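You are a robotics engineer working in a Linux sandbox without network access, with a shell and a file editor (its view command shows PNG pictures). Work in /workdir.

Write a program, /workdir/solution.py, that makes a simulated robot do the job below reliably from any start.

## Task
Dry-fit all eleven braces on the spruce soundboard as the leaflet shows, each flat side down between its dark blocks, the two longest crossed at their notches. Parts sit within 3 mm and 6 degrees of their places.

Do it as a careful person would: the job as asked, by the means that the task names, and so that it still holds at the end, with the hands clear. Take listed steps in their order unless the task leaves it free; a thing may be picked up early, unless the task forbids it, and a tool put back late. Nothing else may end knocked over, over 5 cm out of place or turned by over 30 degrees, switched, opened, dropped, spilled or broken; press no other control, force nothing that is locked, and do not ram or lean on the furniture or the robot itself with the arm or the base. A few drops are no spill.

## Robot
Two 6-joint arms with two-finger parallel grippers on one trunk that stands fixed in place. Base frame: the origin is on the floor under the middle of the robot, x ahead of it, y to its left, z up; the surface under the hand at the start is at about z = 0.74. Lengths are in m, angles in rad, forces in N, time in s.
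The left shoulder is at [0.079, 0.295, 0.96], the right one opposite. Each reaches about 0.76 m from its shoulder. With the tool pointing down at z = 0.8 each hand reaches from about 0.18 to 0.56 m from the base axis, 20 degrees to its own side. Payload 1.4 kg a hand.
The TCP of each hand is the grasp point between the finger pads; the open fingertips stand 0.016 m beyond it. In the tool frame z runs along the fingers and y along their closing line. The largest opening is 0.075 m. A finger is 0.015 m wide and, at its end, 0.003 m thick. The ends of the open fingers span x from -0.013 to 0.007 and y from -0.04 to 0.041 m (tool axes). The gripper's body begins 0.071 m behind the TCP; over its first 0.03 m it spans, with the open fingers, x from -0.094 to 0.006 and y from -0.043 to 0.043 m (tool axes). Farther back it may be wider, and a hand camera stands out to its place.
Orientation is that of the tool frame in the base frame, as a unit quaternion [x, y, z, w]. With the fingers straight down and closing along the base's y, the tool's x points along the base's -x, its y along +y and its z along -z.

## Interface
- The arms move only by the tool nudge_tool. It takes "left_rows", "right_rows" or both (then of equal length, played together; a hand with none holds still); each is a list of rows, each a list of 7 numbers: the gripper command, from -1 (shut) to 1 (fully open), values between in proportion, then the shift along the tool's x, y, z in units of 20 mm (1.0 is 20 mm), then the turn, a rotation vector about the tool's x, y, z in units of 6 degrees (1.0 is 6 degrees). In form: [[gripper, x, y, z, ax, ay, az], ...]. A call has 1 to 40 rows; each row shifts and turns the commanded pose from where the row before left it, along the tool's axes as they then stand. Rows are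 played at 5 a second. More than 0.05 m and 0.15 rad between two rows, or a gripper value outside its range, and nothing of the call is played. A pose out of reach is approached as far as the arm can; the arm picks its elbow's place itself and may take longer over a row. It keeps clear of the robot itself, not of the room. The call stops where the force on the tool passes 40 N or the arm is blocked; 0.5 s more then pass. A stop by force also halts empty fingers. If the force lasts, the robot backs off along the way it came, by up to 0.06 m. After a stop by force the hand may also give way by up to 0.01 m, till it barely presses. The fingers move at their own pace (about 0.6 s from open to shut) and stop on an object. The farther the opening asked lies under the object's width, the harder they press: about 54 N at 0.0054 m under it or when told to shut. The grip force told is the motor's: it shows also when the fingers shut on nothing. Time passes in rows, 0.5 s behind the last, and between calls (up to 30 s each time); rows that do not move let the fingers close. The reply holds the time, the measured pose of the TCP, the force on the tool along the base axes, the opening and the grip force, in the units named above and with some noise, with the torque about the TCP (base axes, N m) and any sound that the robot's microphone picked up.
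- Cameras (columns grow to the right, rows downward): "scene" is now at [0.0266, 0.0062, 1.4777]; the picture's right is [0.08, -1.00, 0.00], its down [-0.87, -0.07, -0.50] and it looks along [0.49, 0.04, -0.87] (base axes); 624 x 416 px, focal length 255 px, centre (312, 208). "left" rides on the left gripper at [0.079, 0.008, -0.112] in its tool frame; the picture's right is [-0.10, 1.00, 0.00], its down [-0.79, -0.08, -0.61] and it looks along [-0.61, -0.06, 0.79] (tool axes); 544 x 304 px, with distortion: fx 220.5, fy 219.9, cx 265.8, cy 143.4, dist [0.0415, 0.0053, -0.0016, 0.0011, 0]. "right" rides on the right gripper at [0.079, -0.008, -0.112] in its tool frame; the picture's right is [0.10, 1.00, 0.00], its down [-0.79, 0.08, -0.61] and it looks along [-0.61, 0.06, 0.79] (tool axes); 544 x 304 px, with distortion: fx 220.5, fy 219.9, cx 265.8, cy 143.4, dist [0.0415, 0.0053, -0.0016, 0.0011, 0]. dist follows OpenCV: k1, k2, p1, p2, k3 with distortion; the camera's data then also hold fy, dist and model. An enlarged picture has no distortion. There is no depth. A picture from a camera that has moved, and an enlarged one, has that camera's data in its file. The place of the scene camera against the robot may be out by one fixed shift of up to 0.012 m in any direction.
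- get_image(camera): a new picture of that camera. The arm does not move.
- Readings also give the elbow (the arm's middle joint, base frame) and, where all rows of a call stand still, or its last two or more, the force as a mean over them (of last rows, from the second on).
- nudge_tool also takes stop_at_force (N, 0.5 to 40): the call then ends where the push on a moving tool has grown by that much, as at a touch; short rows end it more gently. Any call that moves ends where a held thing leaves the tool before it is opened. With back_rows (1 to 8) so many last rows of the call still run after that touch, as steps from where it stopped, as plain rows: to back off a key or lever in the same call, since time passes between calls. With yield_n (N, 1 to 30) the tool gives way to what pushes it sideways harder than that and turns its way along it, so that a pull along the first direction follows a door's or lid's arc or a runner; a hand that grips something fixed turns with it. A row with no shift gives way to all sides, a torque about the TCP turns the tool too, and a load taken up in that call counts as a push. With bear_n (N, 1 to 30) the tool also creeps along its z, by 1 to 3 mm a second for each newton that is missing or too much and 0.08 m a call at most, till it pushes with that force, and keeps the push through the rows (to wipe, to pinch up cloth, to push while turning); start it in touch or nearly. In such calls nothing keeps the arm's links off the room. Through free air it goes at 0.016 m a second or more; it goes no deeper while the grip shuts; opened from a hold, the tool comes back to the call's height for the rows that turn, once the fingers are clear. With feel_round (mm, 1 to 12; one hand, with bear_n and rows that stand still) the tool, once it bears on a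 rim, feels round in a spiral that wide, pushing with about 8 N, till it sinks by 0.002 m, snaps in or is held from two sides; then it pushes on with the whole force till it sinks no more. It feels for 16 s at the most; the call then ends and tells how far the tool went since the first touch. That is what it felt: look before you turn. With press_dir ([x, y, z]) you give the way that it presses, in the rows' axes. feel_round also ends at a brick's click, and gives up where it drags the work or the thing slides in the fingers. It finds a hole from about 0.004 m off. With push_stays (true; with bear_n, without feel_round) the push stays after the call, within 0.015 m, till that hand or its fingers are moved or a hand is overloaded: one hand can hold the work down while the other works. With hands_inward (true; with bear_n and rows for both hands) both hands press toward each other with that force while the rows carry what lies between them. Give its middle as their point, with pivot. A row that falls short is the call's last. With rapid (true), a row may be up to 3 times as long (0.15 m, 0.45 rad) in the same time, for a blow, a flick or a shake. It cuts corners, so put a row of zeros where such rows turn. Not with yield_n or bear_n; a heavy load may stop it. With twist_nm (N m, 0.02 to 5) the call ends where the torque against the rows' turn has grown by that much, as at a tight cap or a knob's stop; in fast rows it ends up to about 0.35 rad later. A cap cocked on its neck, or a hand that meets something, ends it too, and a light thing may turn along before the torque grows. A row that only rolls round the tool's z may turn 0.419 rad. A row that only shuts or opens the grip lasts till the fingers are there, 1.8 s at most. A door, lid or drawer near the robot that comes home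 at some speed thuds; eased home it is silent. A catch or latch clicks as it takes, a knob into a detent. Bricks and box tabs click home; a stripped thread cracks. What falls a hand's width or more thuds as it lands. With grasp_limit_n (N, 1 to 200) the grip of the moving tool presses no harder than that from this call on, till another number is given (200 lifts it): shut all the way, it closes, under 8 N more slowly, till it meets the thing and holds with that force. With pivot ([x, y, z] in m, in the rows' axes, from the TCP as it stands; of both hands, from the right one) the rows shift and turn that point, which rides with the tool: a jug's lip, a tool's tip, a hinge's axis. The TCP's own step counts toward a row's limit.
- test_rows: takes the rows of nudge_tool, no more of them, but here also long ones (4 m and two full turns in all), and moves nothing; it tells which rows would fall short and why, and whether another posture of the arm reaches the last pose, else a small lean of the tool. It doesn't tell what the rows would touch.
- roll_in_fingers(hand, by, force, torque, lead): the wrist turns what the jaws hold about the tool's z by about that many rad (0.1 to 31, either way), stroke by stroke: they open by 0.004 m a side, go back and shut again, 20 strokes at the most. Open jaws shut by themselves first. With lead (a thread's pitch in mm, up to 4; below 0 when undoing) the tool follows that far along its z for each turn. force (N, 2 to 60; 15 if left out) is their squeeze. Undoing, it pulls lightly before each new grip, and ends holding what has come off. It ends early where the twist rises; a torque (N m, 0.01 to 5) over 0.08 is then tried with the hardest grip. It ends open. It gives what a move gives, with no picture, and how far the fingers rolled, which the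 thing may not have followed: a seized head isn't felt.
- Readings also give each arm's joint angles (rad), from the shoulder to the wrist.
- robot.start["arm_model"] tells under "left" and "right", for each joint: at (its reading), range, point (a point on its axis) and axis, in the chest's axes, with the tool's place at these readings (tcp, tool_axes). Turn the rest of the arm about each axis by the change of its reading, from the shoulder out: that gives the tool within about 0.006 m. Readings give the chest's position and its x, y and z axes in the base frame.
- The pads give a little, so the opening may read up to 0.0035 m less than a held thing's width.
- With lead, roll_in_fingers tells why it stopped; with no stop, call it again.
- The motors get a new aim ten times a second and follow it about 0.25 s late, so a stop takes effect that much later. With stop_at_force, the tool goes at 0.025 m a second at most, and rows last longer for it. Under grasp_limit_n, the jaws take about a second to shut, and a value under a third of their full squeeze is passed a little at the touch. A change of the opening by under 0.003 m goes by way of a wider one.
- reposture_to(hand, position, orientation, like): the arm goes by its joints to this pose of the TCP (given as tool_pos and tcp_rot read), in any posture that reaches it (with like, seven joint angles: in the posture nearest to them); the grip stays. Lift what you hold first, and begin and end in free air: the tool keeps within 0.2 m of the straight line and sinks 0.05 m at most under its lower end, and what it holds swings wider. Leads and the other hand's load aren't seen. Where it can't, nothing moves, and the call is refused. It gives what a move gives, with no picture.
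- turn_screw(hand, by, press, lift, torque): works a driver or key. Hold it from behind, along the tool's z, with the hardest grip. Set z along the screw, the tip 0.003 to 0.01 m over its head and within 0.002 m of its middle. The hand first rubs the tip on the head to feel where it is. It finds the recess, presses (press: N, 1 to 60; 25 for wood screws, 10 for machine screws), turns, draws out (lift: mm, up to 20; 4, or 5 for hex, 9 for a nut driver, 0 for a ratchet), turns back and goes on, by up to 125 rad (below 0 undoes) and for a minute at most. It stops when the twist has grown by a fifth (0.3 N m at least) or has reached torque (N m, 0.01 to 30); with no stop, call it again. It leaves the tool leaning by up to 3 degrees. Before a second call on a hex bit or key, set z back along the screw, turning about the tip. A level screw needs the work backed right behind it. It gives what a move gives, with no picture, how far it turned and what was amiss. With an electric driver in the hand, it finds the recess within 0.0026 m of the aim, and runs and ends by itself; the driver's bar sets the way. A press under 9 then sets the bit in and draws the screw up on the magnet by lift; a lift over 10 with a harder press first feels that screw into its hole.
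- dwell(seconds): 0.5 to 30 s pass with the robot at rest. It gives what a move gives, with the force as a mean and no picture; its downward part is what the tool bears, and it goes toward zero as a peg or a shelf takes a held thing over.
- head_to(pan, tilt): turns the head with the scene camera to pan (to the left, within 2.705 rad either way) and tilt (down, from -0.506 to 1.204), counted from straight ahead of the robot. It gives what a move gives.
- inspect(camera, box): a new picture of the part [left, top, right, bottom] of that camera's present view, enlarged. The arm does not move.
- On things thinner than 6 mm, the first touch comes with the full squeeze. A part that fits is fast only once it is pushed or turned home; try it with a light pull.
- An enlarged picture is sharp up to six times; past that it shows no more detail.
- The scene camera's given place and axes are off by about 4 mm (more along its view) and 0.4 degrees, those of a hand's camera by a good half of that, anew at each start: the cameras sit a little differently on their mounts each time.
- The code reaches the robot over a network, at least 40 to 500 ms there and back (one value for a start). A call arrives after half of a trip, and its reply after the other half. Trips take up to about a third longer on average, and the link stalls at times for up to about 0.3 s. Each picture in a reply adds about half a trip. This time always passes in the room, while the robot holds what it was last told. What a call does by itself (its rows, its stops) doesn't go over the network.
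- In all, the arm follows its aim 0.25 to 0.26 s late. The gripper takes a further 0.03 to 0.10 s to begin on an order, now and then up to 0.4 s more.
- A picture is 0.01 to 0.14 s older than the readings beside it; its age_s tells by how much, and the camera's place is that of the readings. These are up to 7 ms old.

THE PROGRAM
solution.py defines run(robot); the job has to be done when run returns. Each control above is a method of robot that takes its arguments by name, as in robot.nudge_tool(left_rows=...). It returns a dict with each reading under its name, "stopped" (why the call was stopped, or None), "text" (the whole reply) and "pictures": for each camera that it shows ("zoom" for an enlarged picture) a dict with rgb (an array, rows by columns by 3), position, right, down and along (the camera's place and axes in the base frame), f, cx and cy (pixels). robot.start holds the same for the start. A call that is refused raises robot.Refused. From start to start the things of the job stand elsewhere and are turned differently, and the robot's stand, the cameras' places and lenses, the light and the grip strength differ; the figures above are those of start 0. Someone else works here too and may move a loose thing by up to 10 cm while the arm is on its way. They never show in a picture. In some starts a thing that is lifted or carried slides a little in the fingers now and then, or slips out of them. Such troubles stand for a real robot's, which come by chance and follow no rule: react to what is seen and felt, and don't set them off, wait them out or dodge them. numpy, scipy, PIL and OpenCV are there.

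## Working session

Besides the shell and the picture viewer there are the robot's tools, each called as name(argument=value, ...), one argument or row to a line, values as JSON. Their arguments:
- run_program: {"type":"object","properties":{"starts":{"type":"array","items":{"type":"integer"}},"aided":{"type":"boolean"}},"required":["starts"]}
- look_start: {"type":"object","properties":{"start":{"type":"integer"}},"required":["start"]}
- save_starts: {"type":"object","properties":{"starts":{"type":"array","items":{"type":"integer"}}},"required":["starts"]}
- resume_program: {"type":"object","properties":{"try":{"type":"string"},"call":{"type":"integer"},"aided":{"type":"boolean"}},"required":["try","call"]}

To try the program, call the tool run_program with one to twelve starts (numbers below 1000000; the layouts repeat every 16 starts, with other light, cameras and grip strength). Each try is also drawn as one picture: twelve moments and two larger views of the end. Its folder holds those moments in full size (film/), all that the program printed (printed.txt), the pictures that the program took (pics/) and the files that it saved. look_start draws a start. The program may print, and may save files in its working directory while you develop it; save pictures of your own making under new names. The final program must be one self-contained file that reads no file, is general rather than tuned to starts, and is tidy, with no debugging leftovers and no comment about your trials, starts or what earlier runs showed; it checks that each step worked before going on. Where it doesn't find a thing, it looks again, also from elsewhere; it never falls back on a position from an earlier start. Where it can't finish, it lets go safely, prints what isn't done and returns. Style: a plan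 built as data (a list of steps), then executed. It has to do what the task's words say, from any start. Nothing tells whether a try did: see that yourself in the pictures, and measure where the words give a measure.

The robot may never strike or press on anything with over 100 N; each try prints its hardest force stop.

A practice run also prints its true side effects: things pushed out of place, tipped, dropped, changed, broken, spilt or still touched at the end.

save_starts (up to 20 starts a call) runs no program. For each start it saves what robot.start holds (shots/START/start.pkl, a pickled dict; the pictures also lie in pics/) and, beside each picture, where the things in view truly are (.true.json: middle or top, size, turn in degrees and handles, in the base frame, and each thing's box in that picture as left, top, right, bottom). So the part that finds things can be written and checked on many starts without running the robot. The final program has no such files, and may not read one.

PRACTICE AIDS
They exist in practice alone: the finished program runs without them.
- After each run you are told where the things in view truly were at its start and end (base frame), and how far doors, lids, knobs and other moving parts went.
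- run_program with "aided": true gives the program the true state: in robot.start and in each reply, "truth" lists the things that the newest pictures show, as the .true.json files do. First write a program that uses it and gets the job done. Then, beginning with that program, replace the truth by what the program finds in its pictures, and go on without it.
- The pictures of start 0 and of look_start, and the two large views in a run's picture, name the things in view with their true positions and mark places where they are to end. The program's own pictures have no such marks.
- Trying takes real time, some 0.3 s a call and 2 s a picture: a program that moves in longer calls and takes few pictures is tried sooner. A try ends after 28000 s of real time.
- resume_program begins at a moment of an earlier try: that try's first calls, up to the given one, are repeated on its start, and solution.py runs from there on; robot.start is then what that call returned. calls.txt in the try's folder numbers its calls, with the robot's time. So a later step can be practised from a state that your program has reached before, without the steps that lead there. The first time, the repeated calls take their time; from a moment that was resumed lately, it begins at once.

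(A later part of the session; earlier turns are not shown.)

```bash
cd /workdir && cat src/f_plan.py
```

```text
# ---------------------------------------------------------------- choosing grips and places

PAD = np.insert(FINGER[:, :2], 1, 0, axis=1)
PAD_POINT = np.array([0, 0, 0.010])  # Where the pads bear on a brace, in the tool's axes.
FINGERTIP = PAD[:, 2].max() * EZ
TIP_HEIGHT = 2 * MM
STAND_OFF = pose(None, -0.05 * EZ)
PITCHES = np.array([0, 14, -14, 27, -27, 37, 44, 48]) * DEG
ROLLS = np.array([12, -12, 24, -24, 36, -36, 46, -46, 53, -53]) * DEG
PLAYS = np.array([0, 2.5, 4.5, 7, 10]) * MM  # Room between a brace and each open finger ...
PLAY_COSTS = np.array([np.inf, 2.0, 0.5, 0.1, 0])  # ... and what speaks against having no more.


@functools.cache
def grips(shape, quarter):
    """The grips from above on a brace rolled by quarter: tool poses in its frame, widths held and costs."""
    reach, found = shape.length / 2 - 9 * MM, []
    for x in np.linspace(-reach, reach, 2 * min(int(reach / (3 * MM)), 16) + 1):
        height = shape.top(x)
        if abs(x - shape.notch) < 15 * MM or (quarter % 2 == 0 and height < min(10.5 * MM, shape.height)):
            continue
        for heading, pitch in itertools.product((0, math.pi), PITCHES):
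            R = tool_turn(heading, pitch)
            G = inv(shape.rolled(quarter)) @ pose(R, (x - (R @ PAD_POINT)[0], 0, TIP_HEIGHT - (PAD @ R[2]).min()))
            if quarter % 2:
                G[2, 3] = height / 2
            marks = apply(inv(G), shape.marks)
            mark_in_view = ((marks[:, 0] > 0.008) & (marks[:, 0] < 0.06)).any()
            cost = pitch ** 2 + 6 * (x / shape.length) ** 2 + 0.5 * (not mark_in_view)
            found.append((G, height if quarter % 2 else shape.width, cost))
    return tuple(np.array(column) for column in zip(*found))


def gripped_quarter(hold):
    """The roll in which a held brace would lie if it were put down with the fingers from above."""
    return round(math.atan2(-hold[2, 1], -hold[2, 2]) / (math.pi / 2)) % 4


def squared(shape, hold):
    """A brace's pose in the tool's axes once the closing pads have centred it and turned it flat to them."""
    footing = hold @ inv(shape.rolled(gripped_quarter(hold)))
    grip = apply(inv(hold), PAD_POINT)[0] * EX
    grip[2] = shape.top(grip[0]) / 2
    across = footing[:3, 1] * np.sign(footing[1, 1])
    R = rot(unit(np.cross(across, EY)) * math.acos(min(across[1], 1.0))) @ hold[:3, :3]
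    return pose(R, apply(hold, grip) * [1, 0, 1] - R @ grip)


def carrying(shape, poses, hold):
    """The tool poses that bring a held brace to resting poses, or just above if the fingertips stand out below it."""
    tips = apply(shape.rolled(gripped_quarter(hold)) @ inv(hold), PAD)[:, 2].min()
    return pose(None, max(-tips, 0) * EZ) @ np.asarray(poses) @ inv(hold)


def best_of_each_turn(poses, costs, span=1.0):
    """Among grips with a finite cost, the cheapest one for each orientation and each span (m) along the brace."""
    best = {}
    for i in np.argsort(costs):
        if np.isfinite(costs[i]):
            best.setdefault((*np.round(poses[i][:3, :3], 2).ravel(), round(poses[i][0, 3] / span)), i)
    return list(best.values())


def cheapest(options):
    return min((option for option in options if option), key=lambda option: option.cost, default=None)


class Room:
    """Tells where a hand fits among the things on the table."""
    RIM = np.vstack([np.linspace(a, b, 5) for a, b in zip(FINGER, FINGER[1:])])
    FINGERS = np.array([(x, side * (1e-6 + outer * thick), z) for x, z, thick in RIM
                        for outer in (0, 1) for side in (-1, 1)])
    HAND = filled(HAND_SOLIDS)

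    def __init__(self, relief):
        self.relief, self.near, self.far = relief, relief.widened(MM), relief.widened(12 * MM)

    def fingers_fit(self, poses, gaps):
        points = apply_each(poses, self.FINGERS + np.reshape(gaps, (-1, 1, 1)) / 2 * np.sign(self.FINGERS) * EY)
        return (points[..., 2] > self.near.at(points) - MM).all(1)

    def fits(self, poses, gaps):
        points = apply_each(poses, self.HAND)
        return (points[..., 2] > self.far.at(points) + 4 * MM).all(1) & self.fingers_fit(poses, gaps)

    def play(self, poses, widths):
        """For tool poses round things of these widths: the index of the largest play that the fingers can have."""
        wider = [self.fingers_fit(poses, widths + 2 * play) for play in PLAYS[1:]]
        return np.cumprod(wider, 0).sum(0) * self.fits(poses, widths)

    def opening(self, T, width):
        return width + 2 * PLAYS[max(self.play(T[None], width)[0], 1)]

    def effort(self, arm, poses, widths):
        """What speaks against each of these tool poses; infinite where the hand cannot get or does not fit."""
        effort = arm.model.strain(poses)
        able = np.isfinite(effort)
        effort[able] += PLAY_COSTS[self.play(poses[able], np.broadcast_to(widths, len(poses))[able])]
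        return effort


Step = collections.namedtuple("Step", "action details")  # A method of Workshop, and its arguments.
Option = collections.namedtuple("Option", "cost steps")
Pick = collections.namedtuple("Pick", "cost arm grip hold width")  # grip: the tool's pose in the brace's frame.


class Planner:
    """Chooses the steps that bring one brace into its slot or nearer to it; without a slot, out of the way."""
    REGRIP_COST, HAND_OVER_COST, DETOUR_COST = 1.5, 3.0, 9.0
    SHELL = np.vstack([filled(HAND_SOLIDS, 5), Room.FINGERS + 8 * MM * EY * np.sign(Room.FINGERS)])

    def __init__(self, arms, bench, brace, slot, random):
        self.arms, self.bench, self.brace, self.shape, self.random = arms, bench, brace, brace.shape, random
        self.room = Room(bench.relief(without=brace))
        self.seats = [] if slot is None else slot.seats(bench.soundboard)

    def from_table(self):
        """The best way on from where the brace lies, or None."""
        upright = self.shape.footing(self.brace.T)[1] == 0
        picks = self.picks(self.brace.T) or (self.picks(self.brace.T, ROLLS) if upright else [])

        def after(pick, option):
            return option and Option(pick.cost + option.cost, [Step("pick_up", (self.brace, pick))] + option.steps)

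        best = cheapest(after(pick, self.into_slot(pick.arm, pick.hold)) for pick in picks)
        for arm in self.arms.values():
            own = [pick for pick in picks if pick.arm is arm]
            span = self.shape.length / 4
            for i in best_of_each_turn([inv(pick.hold) for pick in own], [pick.cost for pick in own], span):
                limit = best.cost - own[i].cost if best else np.inf
                best = cheapest([best, after(own[i], self.from_hand(arm, own[i].hold, limit))])
        return best or self.drag()

    def from_hand(self, arm, hold, limit=np.inf):
        """The best way on with the brace held so, or None. Ways that cost more than limit may be left out."""
        best = self.into_slot(arm, hold)
        for way, least in ((self.onto_spot, self.REGRIP_COST), (self.into_other_hand, self.HAND_OVER_COST)):
            if least < min(limit, best.cost if best else np.inf):
                best = cheapest([best, way(arm, hold)])
        return best

    def picks(self, T, rolls=(0,)):
        """The ways to grip the brace at the pose T, best first. A rolled tool reaches farther across a brace."""
        G, widths, costs = grips(self.shape, self.shape.footing(T)[1])
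        found = []
        for arm, roll in itertools.product(self.arms.values(), rolls):
            rolled = pose(rot(roll * EX), abs(math.sin(roll)) * (self.shape.width / 2 + 4 * MM) * EZ) @ G
            totals = costs + self.room.effort(arm, T @ rolled, widths) + 4 * abs(roll)
            found += [Pick(totals[i], arm, rolled[i], inv(G[i]), widths[i]) for i in np.flatnonzero(totals < np.inf)]
        return sorted(found, key=lambda pick: pick.cost)

    def into_slot(self, arm, hold):
        if not self.seats or gripped_quarter(hold):
            return None
        efforts = self.room.effort(arm, carrying(self.shape, self.seats, hold), self.shape.width)
        if efforts.min() == np.inf:
            return None
        return Option(efforts.min(), [Step("insert", (arm, self.seats[efforts.argmin()]))])

    def free_spots(self):
        """Level places with room round them, as footing frames, and what speaks against going on from each."""
        xs, ys, yaws = np.arange(0.2, 0.66, 0.015), np.arange(-0.5, 0.5, 0.02), np.arange(0, 360, 15) * DEG
        spots = np.repeat([pose(rot(yaw * EZ)) for yaw in yaws], len(xs) * len(ys), 0)
        spots[:, :2, 3] = np.tile(list(itertools.product(xs, ys)), (len(yaws), 1))
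        spots[:, 2, 3] = self.room.relief.at(spots[:, :3, 3])
        margin = self.shape.width / 2 + 12 * MM
        highest = self.room.relief.widened(margin)
        lowest = Relief(-self.room.relief.heights * self.bench.clear).widened(margin)
        for count in (3, int(self.shape.length / (10 * MM)) + 2):
            along = apply_each(spots, np.linspace(*self.shape.ends, count))
            spots = spots[highest.at(along).max(1) + lowest.at(along).max(1) < MM]
        spots = spots[spots[:, 2, 3] < SOUNDBOARD_Z - MM]
        remote = np.linalg.norm(spots[:, :2, 3] - (0.33, 0), axis=1)
        onward = self.DETOUR_COST + 10 * remote if self.seats else np.zeros(len(spots))
        G, widths, costs = grips(self.shape, 0)
        for arm, seat in itertools.product(self.arms.values(), self.seats):
            totals = costs + self.room.effort(arm, seat @ G, widths)
            for i in best_of_each_turn(G, totals, span=0.1):
                onward = np.minimum(onward, totals[i] + 3 * arm.model.strain(spots @ G[i]))
        return spots, onward + remote

    def onto_spot(self, arm, hold):
        """Puts the brace down where it can be gripped anew."""
        spots, onward = self.free_spots
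        quarter = gripped_quarter(hold)
        lying = spots @ self.shape.rolled(quarter)
        poses = carrying(self.shape, lying, hold)
        best = np.argsort(onward + 2 * arm.model.strain(poses))[:60]
        totals = onward[best] + 2 * self.room.effort(arm, poses[best], self.shape.across(quarter)[0])
        if not np.isfinite(totals).any():
            return None
        cost = totals.min() + self.REGRIP_COST + self.DETOUR_COST * min(quarter, 4 - quarter)
        return Option(cost, [Step("put_down", (arm, lying[best[totals.argmin()]]))])

    def into_other_hand(self, giver, hold):
        """Hands the brace over in the air. The new grip is from its top or, if that is too far round, its side."""
        taker = self.arms[OTHER[giver.hand]]
        G, widths, costs = grips(self.shape, 1 if gripped_quarter(hold) == 2 else 0)
        tips, giving = self.SHELL[:, 2] > -0.015, cKDTree(apply(inv(hold), self.SHELL))
        gaps = np.minimum(giving.query(apply_each(G, self.SHELL), distance_upper_bound=0.03)[0], 0.03)
        spare = np.minimum(gaps[:, tips].min(1) - 5 * MM, gaps[:, ~tips].min(1) - 16 * MM)
        costs = np.where(spare > 0, costs + 1.4 - 100 * spare, np.inf)
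        if self.seats and gripped_quarter(hold) != 2:
            efforts = [self.room.effort(taker, seat @ G, widths) for seat in self.seats]
            ranks = costs + np.minimum(np.min(efforts, 0), 2 * self.REGRIP_COST)
        else:
            ranks = costs
        options = []
        for i in best_of_each_turn(G, ranks)[:6]:
            cost, T = self.meeting_place(giver, inv(hold), taker, G[i])
            then = cost < np.inf and (self.into_slot(taker, inv(G[i])) or self.onto_spot(taker, inv(G[i])))
            if then:
                step = Step("hand_over", (giver, T, Pick(0, taker, G[i], inv(G[i]), widths[i])))
                options.append(Option(self.HAND_OVER_COST + costs[i] + cost + then.cost, [step] + then.steps))
        return cheapest(options)

    def meeting_place(self, giver, giving, taker, taking):
        """The cost of the best pose in the air for a brace that two hands grip so, and that pose."""
        up = -unit((giving[:3, 2] + taking[:3, 2]) * [0, 1, 1])
        level = pose(np.array([EX, np.cross(up, EX), up])) @ pose(None, -(giving[:3, 3] + taking[:3, 3]) / 2)
        frames = np.tile(np.eye(4), (1500, 1, 1))
        angles = self.random.uniform(-1, 1, (len(frames), 2)) * (0.3, math.pi)
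        frames[:, :3, :3] = Rotation.from_euler("xz", angles).as_matrix()
        frames[:, :3, 3] = self.random.uniform((0.28, -0.3, 0.82), (0.6, 0.3, 0.82), (len(frames), 3))
        totals = angles[:, 0] ** 2 + 3 * np.linalg.norm(frames[:, :2, 3] - self.bench.soundboard[:2, 3], axis=1) + 0.8
        parts = [(giver, frames @ level @ giving), (taker, frames @ level @ taking)]
        for arm, poses in parts:
            totals += arm.model.strain(poses) + arm.model.strain(poses @ STAND_OFF)
            totals -= 2 * SIDE[arm.hand] * apply_each(poses, WRIST_IN_TOOL[None])[:, 0, 1]
        for i in np.argsort(totals)[:min(8, np.isfinite(totals).sum())]:
            one, other = (arm.limbs_at(poses[i]) for arm, poses in parts)
            if cKDTree(one).query(other)[0].min() > 0.05 and all(self.room.play(p[[i]], 0.03) for _, p in parts):
                return totals[i], frames[i] @ level
        return np.inf, None

    def drag(self):
        """Where no grip fits, the shut fingers draw the brace along the table to where one does."""
        T, options = self.brace.T, []
        lowest = self.shape.footing(T)[0][2, 3]
        for angle, far in itertools.product(np.arange(0, 360, 30) * DEG, (0.02, 0.05)):
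            shift = far * rot((yaw_of(T) + angle) * EZ) @ EX
            swept = apply(T, self.shape.edges[::5, 0]) + np.linspace(0.15, 1, 7)[:, None, None] * shift
            picks = self.room.relief.at(swept).max() < lowest + 2 * MM and self.picks(shifted(T, shift))
            if not picks or not lookup(self.bench.clear, Relief.GRID.pixels(T[:3, 3] + 1.5 * shift)):
                continue
            top = np.r_[apply(T, self.shape.middle)[:2], apply(T, self.shape.corners)[:, 2].max()]
            turns = self.random.uniform((-math.pi, -0.4, -0.9), (math.pi, 0.8, 0.9), (600, 3))
            poses = np.array([pose(R, top - R @ FINGERTIP) for R in itertools.starmap(tool_turn, turns)])
            for arm in self.arms.values():
                totals = np.square(turns[:, 1:]).sum(1) + arm.model.strain(poses)
                totals += arm.model.strain(pose(None, shift) @ poses) + np.where(self.room.fits(poses, 0), 0, np.inf)
                if totals.min() < np.inf:
                    step = Step("drag", (self.brace, arm, inv(T) @ poses[totals.argmin()], shift))
                    options.append(Option(totals.min() + picks[0].cost + 20 * far, [step]))
        return cheapest(options)
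```

```bash
cd /workdir && cat src/g_work.py; cat dev/hooks.py dev/few.py dev/lg.sh
```

```text
# ---------------------------------------------------------------- doing the work

def viewpoints(arm, bench, random, count):
    """Tool poses over the soundboard whose views together tell most about an arm's errors."""
    blocks, bulk, ground = apply(bench.soundboard, BLOCKS.middles), arm.bulk(), bench.relief().widened(0.02)
    poses = []
    for _ in range(4000):
        at = apply(bench.soundboard, random.uniform((-0.2, -0.25, 0), (0.15, 0.25, 0)))
        out = at - arm.model.shoulder[:3, 3]
        heading, pitch, roll = random.uniform((-1.8, -0.3, -0.3), (1.8, 0.7, 0.3))
        T = pose(tool_turn(math.atan2(out[1], out[0]) + heading, pitch, roll), at)
        T = shifted(T, (random.uniform(0.815, 0.86) - apply(T, bulk)[:, 2].min()) * EZ)
        X, points = apply(inv(T @ arm.model.mount), blocks), apply(T, bulk)
        seen = (np.abs(X[:, :2]) < X[:, 2:] * (1.1, 0.6)).all(1) & (X[:, 2] < 0.35)
        if seen.sum() >= 24 and arm.model.strain(T) < 0.2 and (points[:, 2] > ground.at(points) + 0.03).all():
            poses.append(T)
            if len(poses) == 200:
                break
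    lessons = [arm.model.camera(inverse(arm.hand, T)[0], np.zeros(6))[1] / ArmModel.SCATTER[:, None] for T in poses]
    covariance, chosen = arm.model.covariance, []
    for _ in range(min(count, len(poses))):
        best = np.argmax([np.linalg.slogdet(np.eye(6) + J @ covariance @ J.T)[1] for J in lessons])
        J = lessons.pop(best)
        chosen.append(poses.pop(best))
        covariance = np.linalg.inv(np.linalg.inv(covariance) + J.T @ J)
    return sorted(chosen, key=lambda T: inverse(arm.hand, T)[0][5])


def side_view(arm, bench, brace, random):
    """A tool pose, near the present one, from which the hand's camera sees a brace's flank; None if there is none."""
    points, bulk, here = apply(brace.T, brace.shape.middles[::3]), arm.bulk(), arm.aim
    changes = random.normal(size=(1500, 6)) * (0.08, 0.08, 0, 0.25, 0.25, 0.7)
    poses = np.tile(here, (len(changes), 1, 1))
    poses[:, :3, :3] = Rotation.from_rotvec(changes[:, 3:]).as_matrix() @ here[:3, :3]
    poses[:, :3, 3] += changes[:, :3]
    poses[:, 2, 3] += arm.CRUISE_Z - apply_each(poses, bulk)[..., 2].min(1)
    cameras = poses @ arm.model.mount
    X = apply_each(np.linalg.inv(cameras), points)
    right, down = np.abs(X[..., 0]) / X[..., 2], X[..., 1] / X[..., 2]
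    seen = (X[..., 2] > 0) & (right < 1.1) & (down > -0.56) & (down < np.clip(right - 0.6, -0.22, 0.5))
    eye = apply(inv(brace.shape.footing(brace.T)[0]), cameras[:, :3, 3])
    flank = np.minimum(np.abs(unit(eye[:, 1:])[:, 0]), 0.75)
    worth = (seen * (seen[:, :1] + 1) * (seen[:, -1:] + 1) / np.maximum(X[..., 2], 0.15)).mean(1) * flank
    around = apply_each(poses, bulk)
    costs = arm.model.strain(poses) + np.linalg.norm(changes * (3, 3, 0, 0.5, 0.5, 0.3), axis=1) - 0.15 * worth
    costs[(around[..., 2] < bench.ground.widened(0.02).at(around) + 0.02).any(1)] = np.inf
    return poses[costs.argmin()] if costs.min() < np.inf else None


class Workshop:
    """The robot at the bench. Its public methods are the actions that steps name."""

    def __init__(self, robot):
        readings = dict(robot.start)
        self.arms = {hand: Arm(robot, hand, readings) for hand in HANDS}
        self.bench = Bench()
        self.eyes = Eyes(robot, self.arms, self.bench)
        self.random = np.random.default_rng(0)
        self.overview = None

    def perform(self, steps):
        for step_ in steps:
            getattr(self, step_.action)(*step_.details)

    # ------------------------------------------------------------ looking

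    def get_ready(self):
        for arm in self.arms.values():
            arm.anchor()
        self.eyes.turn_head(0.0, 1.0)

    def survey(self):
        """Takes the arms aside and finds the soundboard and the braces anew."""
        for arm in self.arms.values():
            arm.park(self.bench.ground)
        self.overview = self.eyes.scene()
        if not self.bench.update(self.overview):
            raise Setback("the soundboard is not to be seen")

    def calibrate(self, arm):
        """Learns an arm's errors from its camera's views of the blocks."""
        for T in viewpoints(arm, self.bench, self.random, 12):
            arm.travel(shifted(T, 0.02 * (len(arm.model.samples) < 3) * EZ), self.bench.ground)
            camera = Body(arm.T @ arm.model.mount, [0.03] * 3 + [0.15] * 3)
            blocks = self.bench.blocks_in(self.eyes.hand(arm, camera))
            hunt([blocks], camera, 1.3 * arm.model.doubt(*arm.state()) + MM)
            fit([blocks], [5, 3, 2, 2])
            if blocks.share() > 0.7:
                arm.model.learn(*arm.state(), camera.T, camera.covariance)
        arm.park(self.bench.ground)
        if len(arm.model.samples) < 8:
            raise Setback(f"the {arm.hand} camera did not find the soundboard often enough")

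    def view_from(self, arm):
        """A view from a hand. The blocks in it, if any, tell where the hand is."""
        camera = Body(arm.T @ arm.model.mount, 2 * arm.model.doubt(*arm.state()))
        view = self.eyes.hand(arm, camera)
        fit([self.bench.blocks_in(view, hidden=view.hidden | view.paint(arm.load_solids(), 5))], [6, 3, 2, 2])
        arm.trust(camera)
        return view

    def view_of(self, shape, T):
        """A close view from the scene camera, trusted the less the farther it is from the blocks."""
        view = self.eyes.scene(apply(T, shape.corners), 1500.0)
        astray = MM + 0.003 * np.linalg.norm(T[:3, 3] - self.bench.soundboard[:3, 3])
        view.camera = Body(view.T, on_table(astray, 0.001))
        loads = view.paint([solid for arm in self.arms.values() for solid in arm.load_solids()], 5)
        fit([self.bench.blocks_in(view, hidden=view.hidden | loads)], [5, 3, 2])
        return view

    def examine(self, arm, brace):
        """Finds out, from the side and from just above, how exactly a brace lies under this hand."""
        shape, relief, above = brace.shape, self.bench.relief(brace), arm.aim
        views = [self.view_of(shape, brace.T), self.view_from(arm)]
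        aside = side_view(arm, self.bench, brace, self.random)
        if aside is not None:
            arm.travel(aside, self.bench.ground)
            views.append(self.view_from(arm))
        footing, lies = shape.footing(brace.T)
        ray, trials = views[0].T[:3, 3] - footing[:3, 3], []
        for rise, quarter in itertools.product((0, 8 * MM), (lies + np.arange(4)) % 4):
            body = resting_body(shape, shifted(footing, ray * rise / ray[2]) @ shape.rolled(quarter), 5 * MM, 3 * MM)
            sightings = [Sighting(view.taken_by(view.camera.as_fitted()), shape, body, relief) for view in views]
            fit(sightings, [8, 5, 3, 2, 2])
            trials.append((likeness(sightings) - 0.02 * (quarter != 0), sightings))
        sightings = max(trials, key=lambda trial: trial[0])[1]
        fit(sightings, [2])
        if likeness(sightings[1:]) < 0.45:
            raise Setback(f"the {shape.name} does not lie where it was")
        arm.trust(sightings[-1].view.camera)
        brace.T = sightings[0].body.T

    def look_in_hand(self, arm):
        """Finds out how the brace sits in the fingers, and where the hand is over the soundboard."""
        shape, near = arm.load.shape, self.view_from(arm)
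        if arm.sense("finger_gap") < 1.5 * MM:
            raise Setback(f"the {shape.name} slipped out of the fingers")
        views = [view.taken_by(view.camera.as_fitted()) for view in (near, self.view_of(shape, arm.T @ arm.hold))]
        pads = pose((arm.hold @ inv(shape.rolled(gripped_quarter(arm.hold))))[:3, :3], PAD_POINT)
        slide = Body(inv(arm.model.mount) @ pads, [3 * MM, 1.5 * MM, 0.5 * MM, 0.01, 0.007, 0.006], views[0].camera)
        body = Body(inv(pads) @ arm.hold, parent=slide)
        sightings = [Sighting(view, shape, body, self.bench.relief()) for view in views]
        fit(sightings, [7, 4, 3, 2, 2])
        arm.hold = inv(views[0].T @ inv(arm.model.mount)) @ body.T

    # ------------------------------------------------------------ handling

    def pick_up(self, brace, pick):
        arm, shape = pick.arm, brace.shape
        arm.opening = arm.WIDEST
        arm.travel(arm.lifted(brace.T @ pick.grip), self.bench.ground)
        self.examine(arm, brace)
        goal = brace.T @ pick.grip
        arm.opening = Room(self.bench.relief(brace)).opening(goal, pick.width)
        arm.travel(arm.lifted(goal), self.bench.ground)
        arm.settle(shifted(goal, 0.025 * EZ))
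        arm.creep(goal, 2 * MM)
        self.close_on(brace, pick, goal)
        arm.glide(shifted(arm.aim, 0.025 * EZ), 4 * MM)

    def close_on(self, brace, pick, goal):
        arm = pick.arm
        hold = squared(brace.shape, inv(arm.T) @ goal @ pick.hold)
        arm.set_opening(0)
        if not arm.grips(pick.width):
            arm.set_opening(pick.width + 0.012)
            raise Setback(f"the fingers did not get hold of the {brace.shape.name}")
        arm.load, arm.hold, brace.T, brace.held = brace, hold, None, True

    def let_go(self, arm, T, most=0.02):
        """Opens the fingers a little round a brace that rests at T, and draws them up and away."""
        brace, width = arm.load, arm.load.shape.across(gripped_quarter(arm.hold))[0]
        arm.set_opening(min(Room(self.bench.relief()).opening(arm.T, width), width + most))
        arm.load, brace.T, brace.held = None, T, False
        arm.glide(shifted(arm.T, 0.025 * EZ), 5 * MM)

    def put_down(self, arm, T):
        shape = arm.load.shape
        arm.travel(arm.lifted(T @ inv(arm.hold)), self.bench.ground)
        self.look_in_hand(arm)
        goal = carrying(shape, T, arm.hold)
        arm.glide(shifted(goal, 0.02 * EZ))
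        arm.creep(shifted(goal, -2 * MM * EZ), 2 * MM)
        self.let_go(arm, T)

    def insert(self, arm, seat):
        """Lowers the held brace between its blocks, and lets go once it is down."""
        brace, shape = arm.load, arm.load.shape

        def tool_at(height, aside=np.zeros(3)):
            return carrying(shape, shifted(seat, height * EZ + aside), arm.hold)

        arm.travel(arm.lifted(tool_at(0)), self.bench.ground)
        self.look_in_hand(arm)
        arm.settle(tool_at(0.025))
        self.look_in_hand(arm)
        arm.creep(tool_at(-4 * MM), 1.5 * MM)
        aside = np.zeros(3)
        for _ in range(5):
            self.look_in_hand(arm)
            miss = (arm.T - tool_at(0))[:3, 3]
            if miss[2] < 1.3 * MM:
                break
            aside -= miss * [1, 1, 0]
            arm.creep(tool_at(-5 * MM, aside))
        self.let_go(arm, seat, 0.012)
        arm.opening = arm.WIDEST
        arm.glide(arm.lifted(arm.aim))
        self.examine(arm, brace)
        if not sits(shape, brace.T, seat):
            raise Setback(f"the {shape.name} is not down between its blocks")
        brace.T = seat

    def hand_over(self, giver, T, pick):
        brace, taker = giver.load, pick.arm
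        giver.travel(T @ inv(giver.hold), self.bench.ground)
        self.look_in_hand(giver)
        goal = giver.T @ giver.hold @ pick.grip
        taker.opening = pick.width + 0.024
        taker.travel(goal @ STAND_OFF, self.bench.ground)
        taker.settle(between(goal, goal @ STAND_OFF, 0.6))
        taker.creep(goal, 2.5 * MM)
        self.close_on(brace, pick, goal)
        giver.set_opening(giver.sense("finger_gap") + 0.02)
        giver.load = None
        giver.glide(giver.aim @ STAND_OFF, 8 * MM)
        giver.park(self.bench.ground)

    def drag(self, brace, arm, touch, shift):
        arm.opening = arm.WIDEST
        arm.travel(arm.lifted(brace.T @ touch), self.bench.ground)
        self.examine(arm, brace)
        pressed = shifted(brace.T @ touch, -4 * MM * EZ)
        arm.opening = 0.0
        arm.settle(shifted(pressed, 0.02 * EZ))
        arm.creep(pressed, 2 * MM)
        arm.creep(shifted(pressed, 1.2 * shift), 2 * MM)

    # ------------------------------------------------------------ the job

    def fit_brace(self, slot):
        for _ in range(4):
            if self.bench.seated_in(slot):
                return
            try:
                self.perform(self.next_steps(slot))
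            except Setback as setback:
                print(setback)
                for arm in self.arms.values():
                    if arm.load is not None and arm.sense("finger_gap") < 1.5 * MM:
                        arm.load.held, arm.load = False, None
            self.survey()
        raise Setback(f"the {slot.shape.name} could not be seated")

    def next_steps(self, slot):
        for arm in self.arms.values():
            if arm.load is not None:
                return Planner(self.arms, self.bench, arm.load, slot, self.random).from_hand(arm, arm.hold).steps
        seated = [self.bench.seated_in(other) for other in LEAFLET_ORDER]
        loose = [brace for brace in self.bench.lying() if brace.shape is slot.shape and brace not in seated]
        best = cheapest(Planner(self.arms, self.bench, brace, slot, self.random).from_table() for brace in loose)
        if best is None:
            raise Setback(f"no {slot.shape.name} is to be seen within reach")
        return best.steps


def run(robot):
    workshop = Workshop(robot)
    plan = [Step("get_ready", ()), Step("survey", ())]
    plan += [Step("calibrate", (arm,)) for arm in workshop.arms.values()]
    plan += [Step("fit_brace", (slot,)) for slot in LEAFLET_ORDER]
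    try:
        workshop.perform(plan)
    except Setback as setback:
        print(setback)


# ======== dev hooks
import pickle, time, traceback
np.set_printoptions(precision=1, suppress=True, linewidth=200, sign=' ')
DEV = dict(n=0, fit=None, ws=None, truth=[], calls=0, t=0)
_fit = fit
def fit(S, r):
    DEV['fit'] = S
    return _fit(S, r)
class Spy:
    def __init__(s, r): s._r = r
    def __getattr__(s, k):
        f = getattr(s._r, k)
        if k in ('start', 'Refused'): return f
        def g(**kw):
            DEV['calls'] += 1
            try: r = f(**kw)
            except s._r.Refused as e: log('REFUSED', k, e); raise
            if r.get('truth'): DEV['truth'] = r['truth']
            DEV['t'] = r.get('time', DEV['t'])
            if k in ('nudge_tool', 'reposture_to'):
                odd = [l for l in r['text'].splitlines() if not l.startswith(('time', 'left_', 'right_', 'chest', 'head')) and 'joints allow' not in l]
                key = ''.join(c for c in ' '.join(odd) if not c.isdigit())
                if DEV.setdefault(key, 0) < 5 and odd or r['stopped']: log('TEXT', k, ' | '.join(odd)[:400])
                DEV[key] += 1
            return r
        return g
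def log(*a):
    with open('log.txt', 'a') as f: print('%4d %4.0f' % (DEV['calls'], DEV['t']), *a, file=f)
def ends(shape, T, seat): return (apply(inv(seat) @ T, shape.ends) - shape.ends).ravel()[[0, 1, 4, 2, 5]] * 1e3
def nearest_seat(shape, T):
    return min((s for sl in LEAFLET_ORDER if sl.shape is shape for s in sl.seats(DEV['ws'].bench.soundboard)), key=lambda s: np.linalg.norm(offset(s, T)))
def keep(tag):
    S = [s for s in DEV['fit']]; views = list(dict.fromkeys(s.view for s in S)); out = []
    for v in views:
        out.append(dict(jpg=cv2.imencode('.jpg', v.rgb.astype('u1')[..., ::-1], [1, 96, cv2.IMWRITE_JPEG_SAMPLING_FACTOR, cv2.IMWRITE_JPEG_SAMPLING_FACTOR_444])[1], f=v.f, centre=v.centre, T=v.T, hidden=cv2.imencode('.png', v.hidden)[1],
                        S=[(getattr(s.shape, 'name', 'blocks'), s.body.T, s.points.astype('f4'), s.miss.astype('f4')) for s in S if s.view is v]))
    b = DEV['ws'].bench
    with open('looks.pkl', 'ab') as f: pickle.dump(dict(call=DEV['calls'], tag=tag, views=out, board=b.soundboard, braces=[r.T for r in b.braces], truth=DEV['truth'], arms={h: (a.T, a.hold, a.model.mount, a.sense('finger_gap')) for h, a in DEV['ws'].arms.items()}), f)
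    return ' '.join('%d/%d' % (s.hits().sum(), len(s.miss)) for s in S)
def hook(cls, name, before=None, after=None):
    f = getattr(cls, name)
    def g(*a, **k):
        c = before(*a) if before else None
        try: return f(*a, **k)
        except Setback as e:
            if not hasattr(e, 'told'): e.told = 1; log('SETBACK', e)
            raise
        finally:
            if after:
                try: after(c, *a)
                except Exception as e: log('hook failed', name, repr(e))
    setattr(cls, name, g)
def dpick(p):
    G = inv(p.hold); return '%s%+.0f/%.0f q%d roll%.0f c%.1f' % (p.arm.hand[0].upper(), apply(G, PAD_POINT)[0] * 1e3, math.asin(-G[0, 2] * np.sign(G[0, 0])) / DEG, gripped_quarter(p.hold), np.linalg.norm(offset(G, p.grip)[3:]) / DEG, p.cost)
def where(arm):
    if arm.load is None or DEV.get('seat') is None: return ''
    return 'ends %s' % ends(arm.load.shape, arm.T @ arm.hold, DEV['seat'])
hook(Workshop, '__init__', lambda w, r: DEV.update(ws=w))
hook(Workshop, 'pick_up', lambda w, b, p: (DEV.update(seat=None), log('== PICK', b.shape.name, dpick(p), b.T[:3, 3] * 1e3)))
hook(Workshop, 'hand_over', lambda w, g, T, p: (DEV.update(seat=T), log('== HANDOVER', dpick(p), T[:3, 3] * 1e3)))
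hook(Workshop, 'insert', lambda w, a, T: (DEV.update(seat=T), log('== INSERT')))
hook(Workshop, 'put_down', lambda w, a, T: (DEV.update(seat=T), log('== PUT', T[:3, 3] * 1e3)))
hook(Workshop, 'drag', lambda w, b, a, t, s: log('== DRAG', b.shape.name, s * 1e3))
hook(Workshop, 'calibrate', None, lambda c, w, a: log('calib', a.hand, len(a.model.samples), np.std([offset(a.model.camera(q, l)[0], s) for q, l, s, _ in a.model.samples], 0) * 1e3))
hook(Workshop, 'close_on', lambda w, b, p, g: offset(g, p.arm.T), lambda c, w, b, p, g: log('  close: off', c * 1e3, 'gap %.1f of %.1f' % (p.arm.sense('finger_gap') * 1e3, p.width * 1e3), 'F', p.arm.sense('grasp_force')))
def tru(shape, T):
    c = [t for t in DEV['truth'] if t['name'] == shape.name]
    if not c: return ''
    t = min(c, key=lambda t: np.linalg.norm(t['centre'] - T[:3, 3])); z = apply(T, shape.corners)[:, 2] * 1e3
    return 'TRUE d%s z%d-%d(%.0f-%.0f) t%d' % (np.round((apply(T, shape.middle) - t['centre'])[:2] * 1e3).astype(int), t['foot_top_z'][0] * 1e3, t['foot_top_z'][1] * 1e3, z.min(), z.max(), t['tilt'])
def _ex(c, w, a, b):
    S = [s for s in DEV['fit'] if s.shape is b.shape]; T = S[0].body.T; e = ends(b.shape, T, nearest_seat(b.shape, T))
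    log('  examine', keep('examine'), ' '.join('%.2f' % likeness([s]) for s in S), 'moved', ends(b.shape, T, c), 'roll %.0f' % (offset(c, T)[3] / DEG), 'drift', (a.T - inv(a.drift) @ a.T)[:3, 3] * 1e3, 'SEAT %s' % e if np.abs(e).max() < 30 else '', tru(b.shape, T))
hook(Workshop, 'examine', lambda w, a, b: b.T, _ex)
def _lh(c, w, a):
    S = [s for s in DEV['fit'] if s.shape is a.load.shape]
    log('  inhand', keep('inhand'), ' '.join('%.2f' % likeness([s]) for s in S), 'slid', ends(a.load.shape, a.hold, c), where(a), tru(a.load.shape, a.T @ a.hold))
hook(Workshop, 'look_in_hand', lambda w, a: a.hold, _lh)
for _n in ('creep', 'settle'):
    hook(Arm, _n, None, lambda c, a, *r, _n=_n: a.load is not None and log('  ' + _n, where(a), 'F', a.sense('ft_force')))
def _sv(c, w):
    b = w.bench; DEV['fit'] = [Sighting(w.overview, BLOCKS, Body(b.soundboard))]; keep('survey')
    log('survey', ''.join('X' if b.seated_in(s) else '.' for s in LEAFLET_ORDER), 'board', offset(c, b.soundboard)[[0, 1, 5]] * 1e3 if c is not None else b.soundboard[:2, 3] * 1e3, 'missing', [r.shape.name for r in b.missing()])
hook(Workshop, 'survey', lambda w: w.bench.soundboard, _sv)
_run = run
def run(robot):
    t0 = time.time()
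    try: _run(Spy(robot))
    except Exception: log(traceback.format_exc()); print(traceback.format_exc()[-600:])
    print('end', DEV['t'], 'real %.0f cpu %.0f' % (time.time() - t0, time.process_time()))
_fb = Workshop.fit_brace
def _fb2(w, slot):
    try: _fb(w, slot)
    except Setback as e:
        log('GIVE UP', e)
        if any(a.load for a in w.arms.values()): raise
Workshop.fit_brace = _fb2
# sh dev/lg.sh run_start from to
f=runs/$(echo $1 | sed s/_/_start/)/log.txt; awk -v a=${2:-0} -v b=${3:-99999} '($1>=a && $1<=b) || $1!~/^[0-9]+$/' $f | tr -s ' ' | sed 's/\[ /[/g; s/ \]/]/g' | cut -c1-${4:-240}
```

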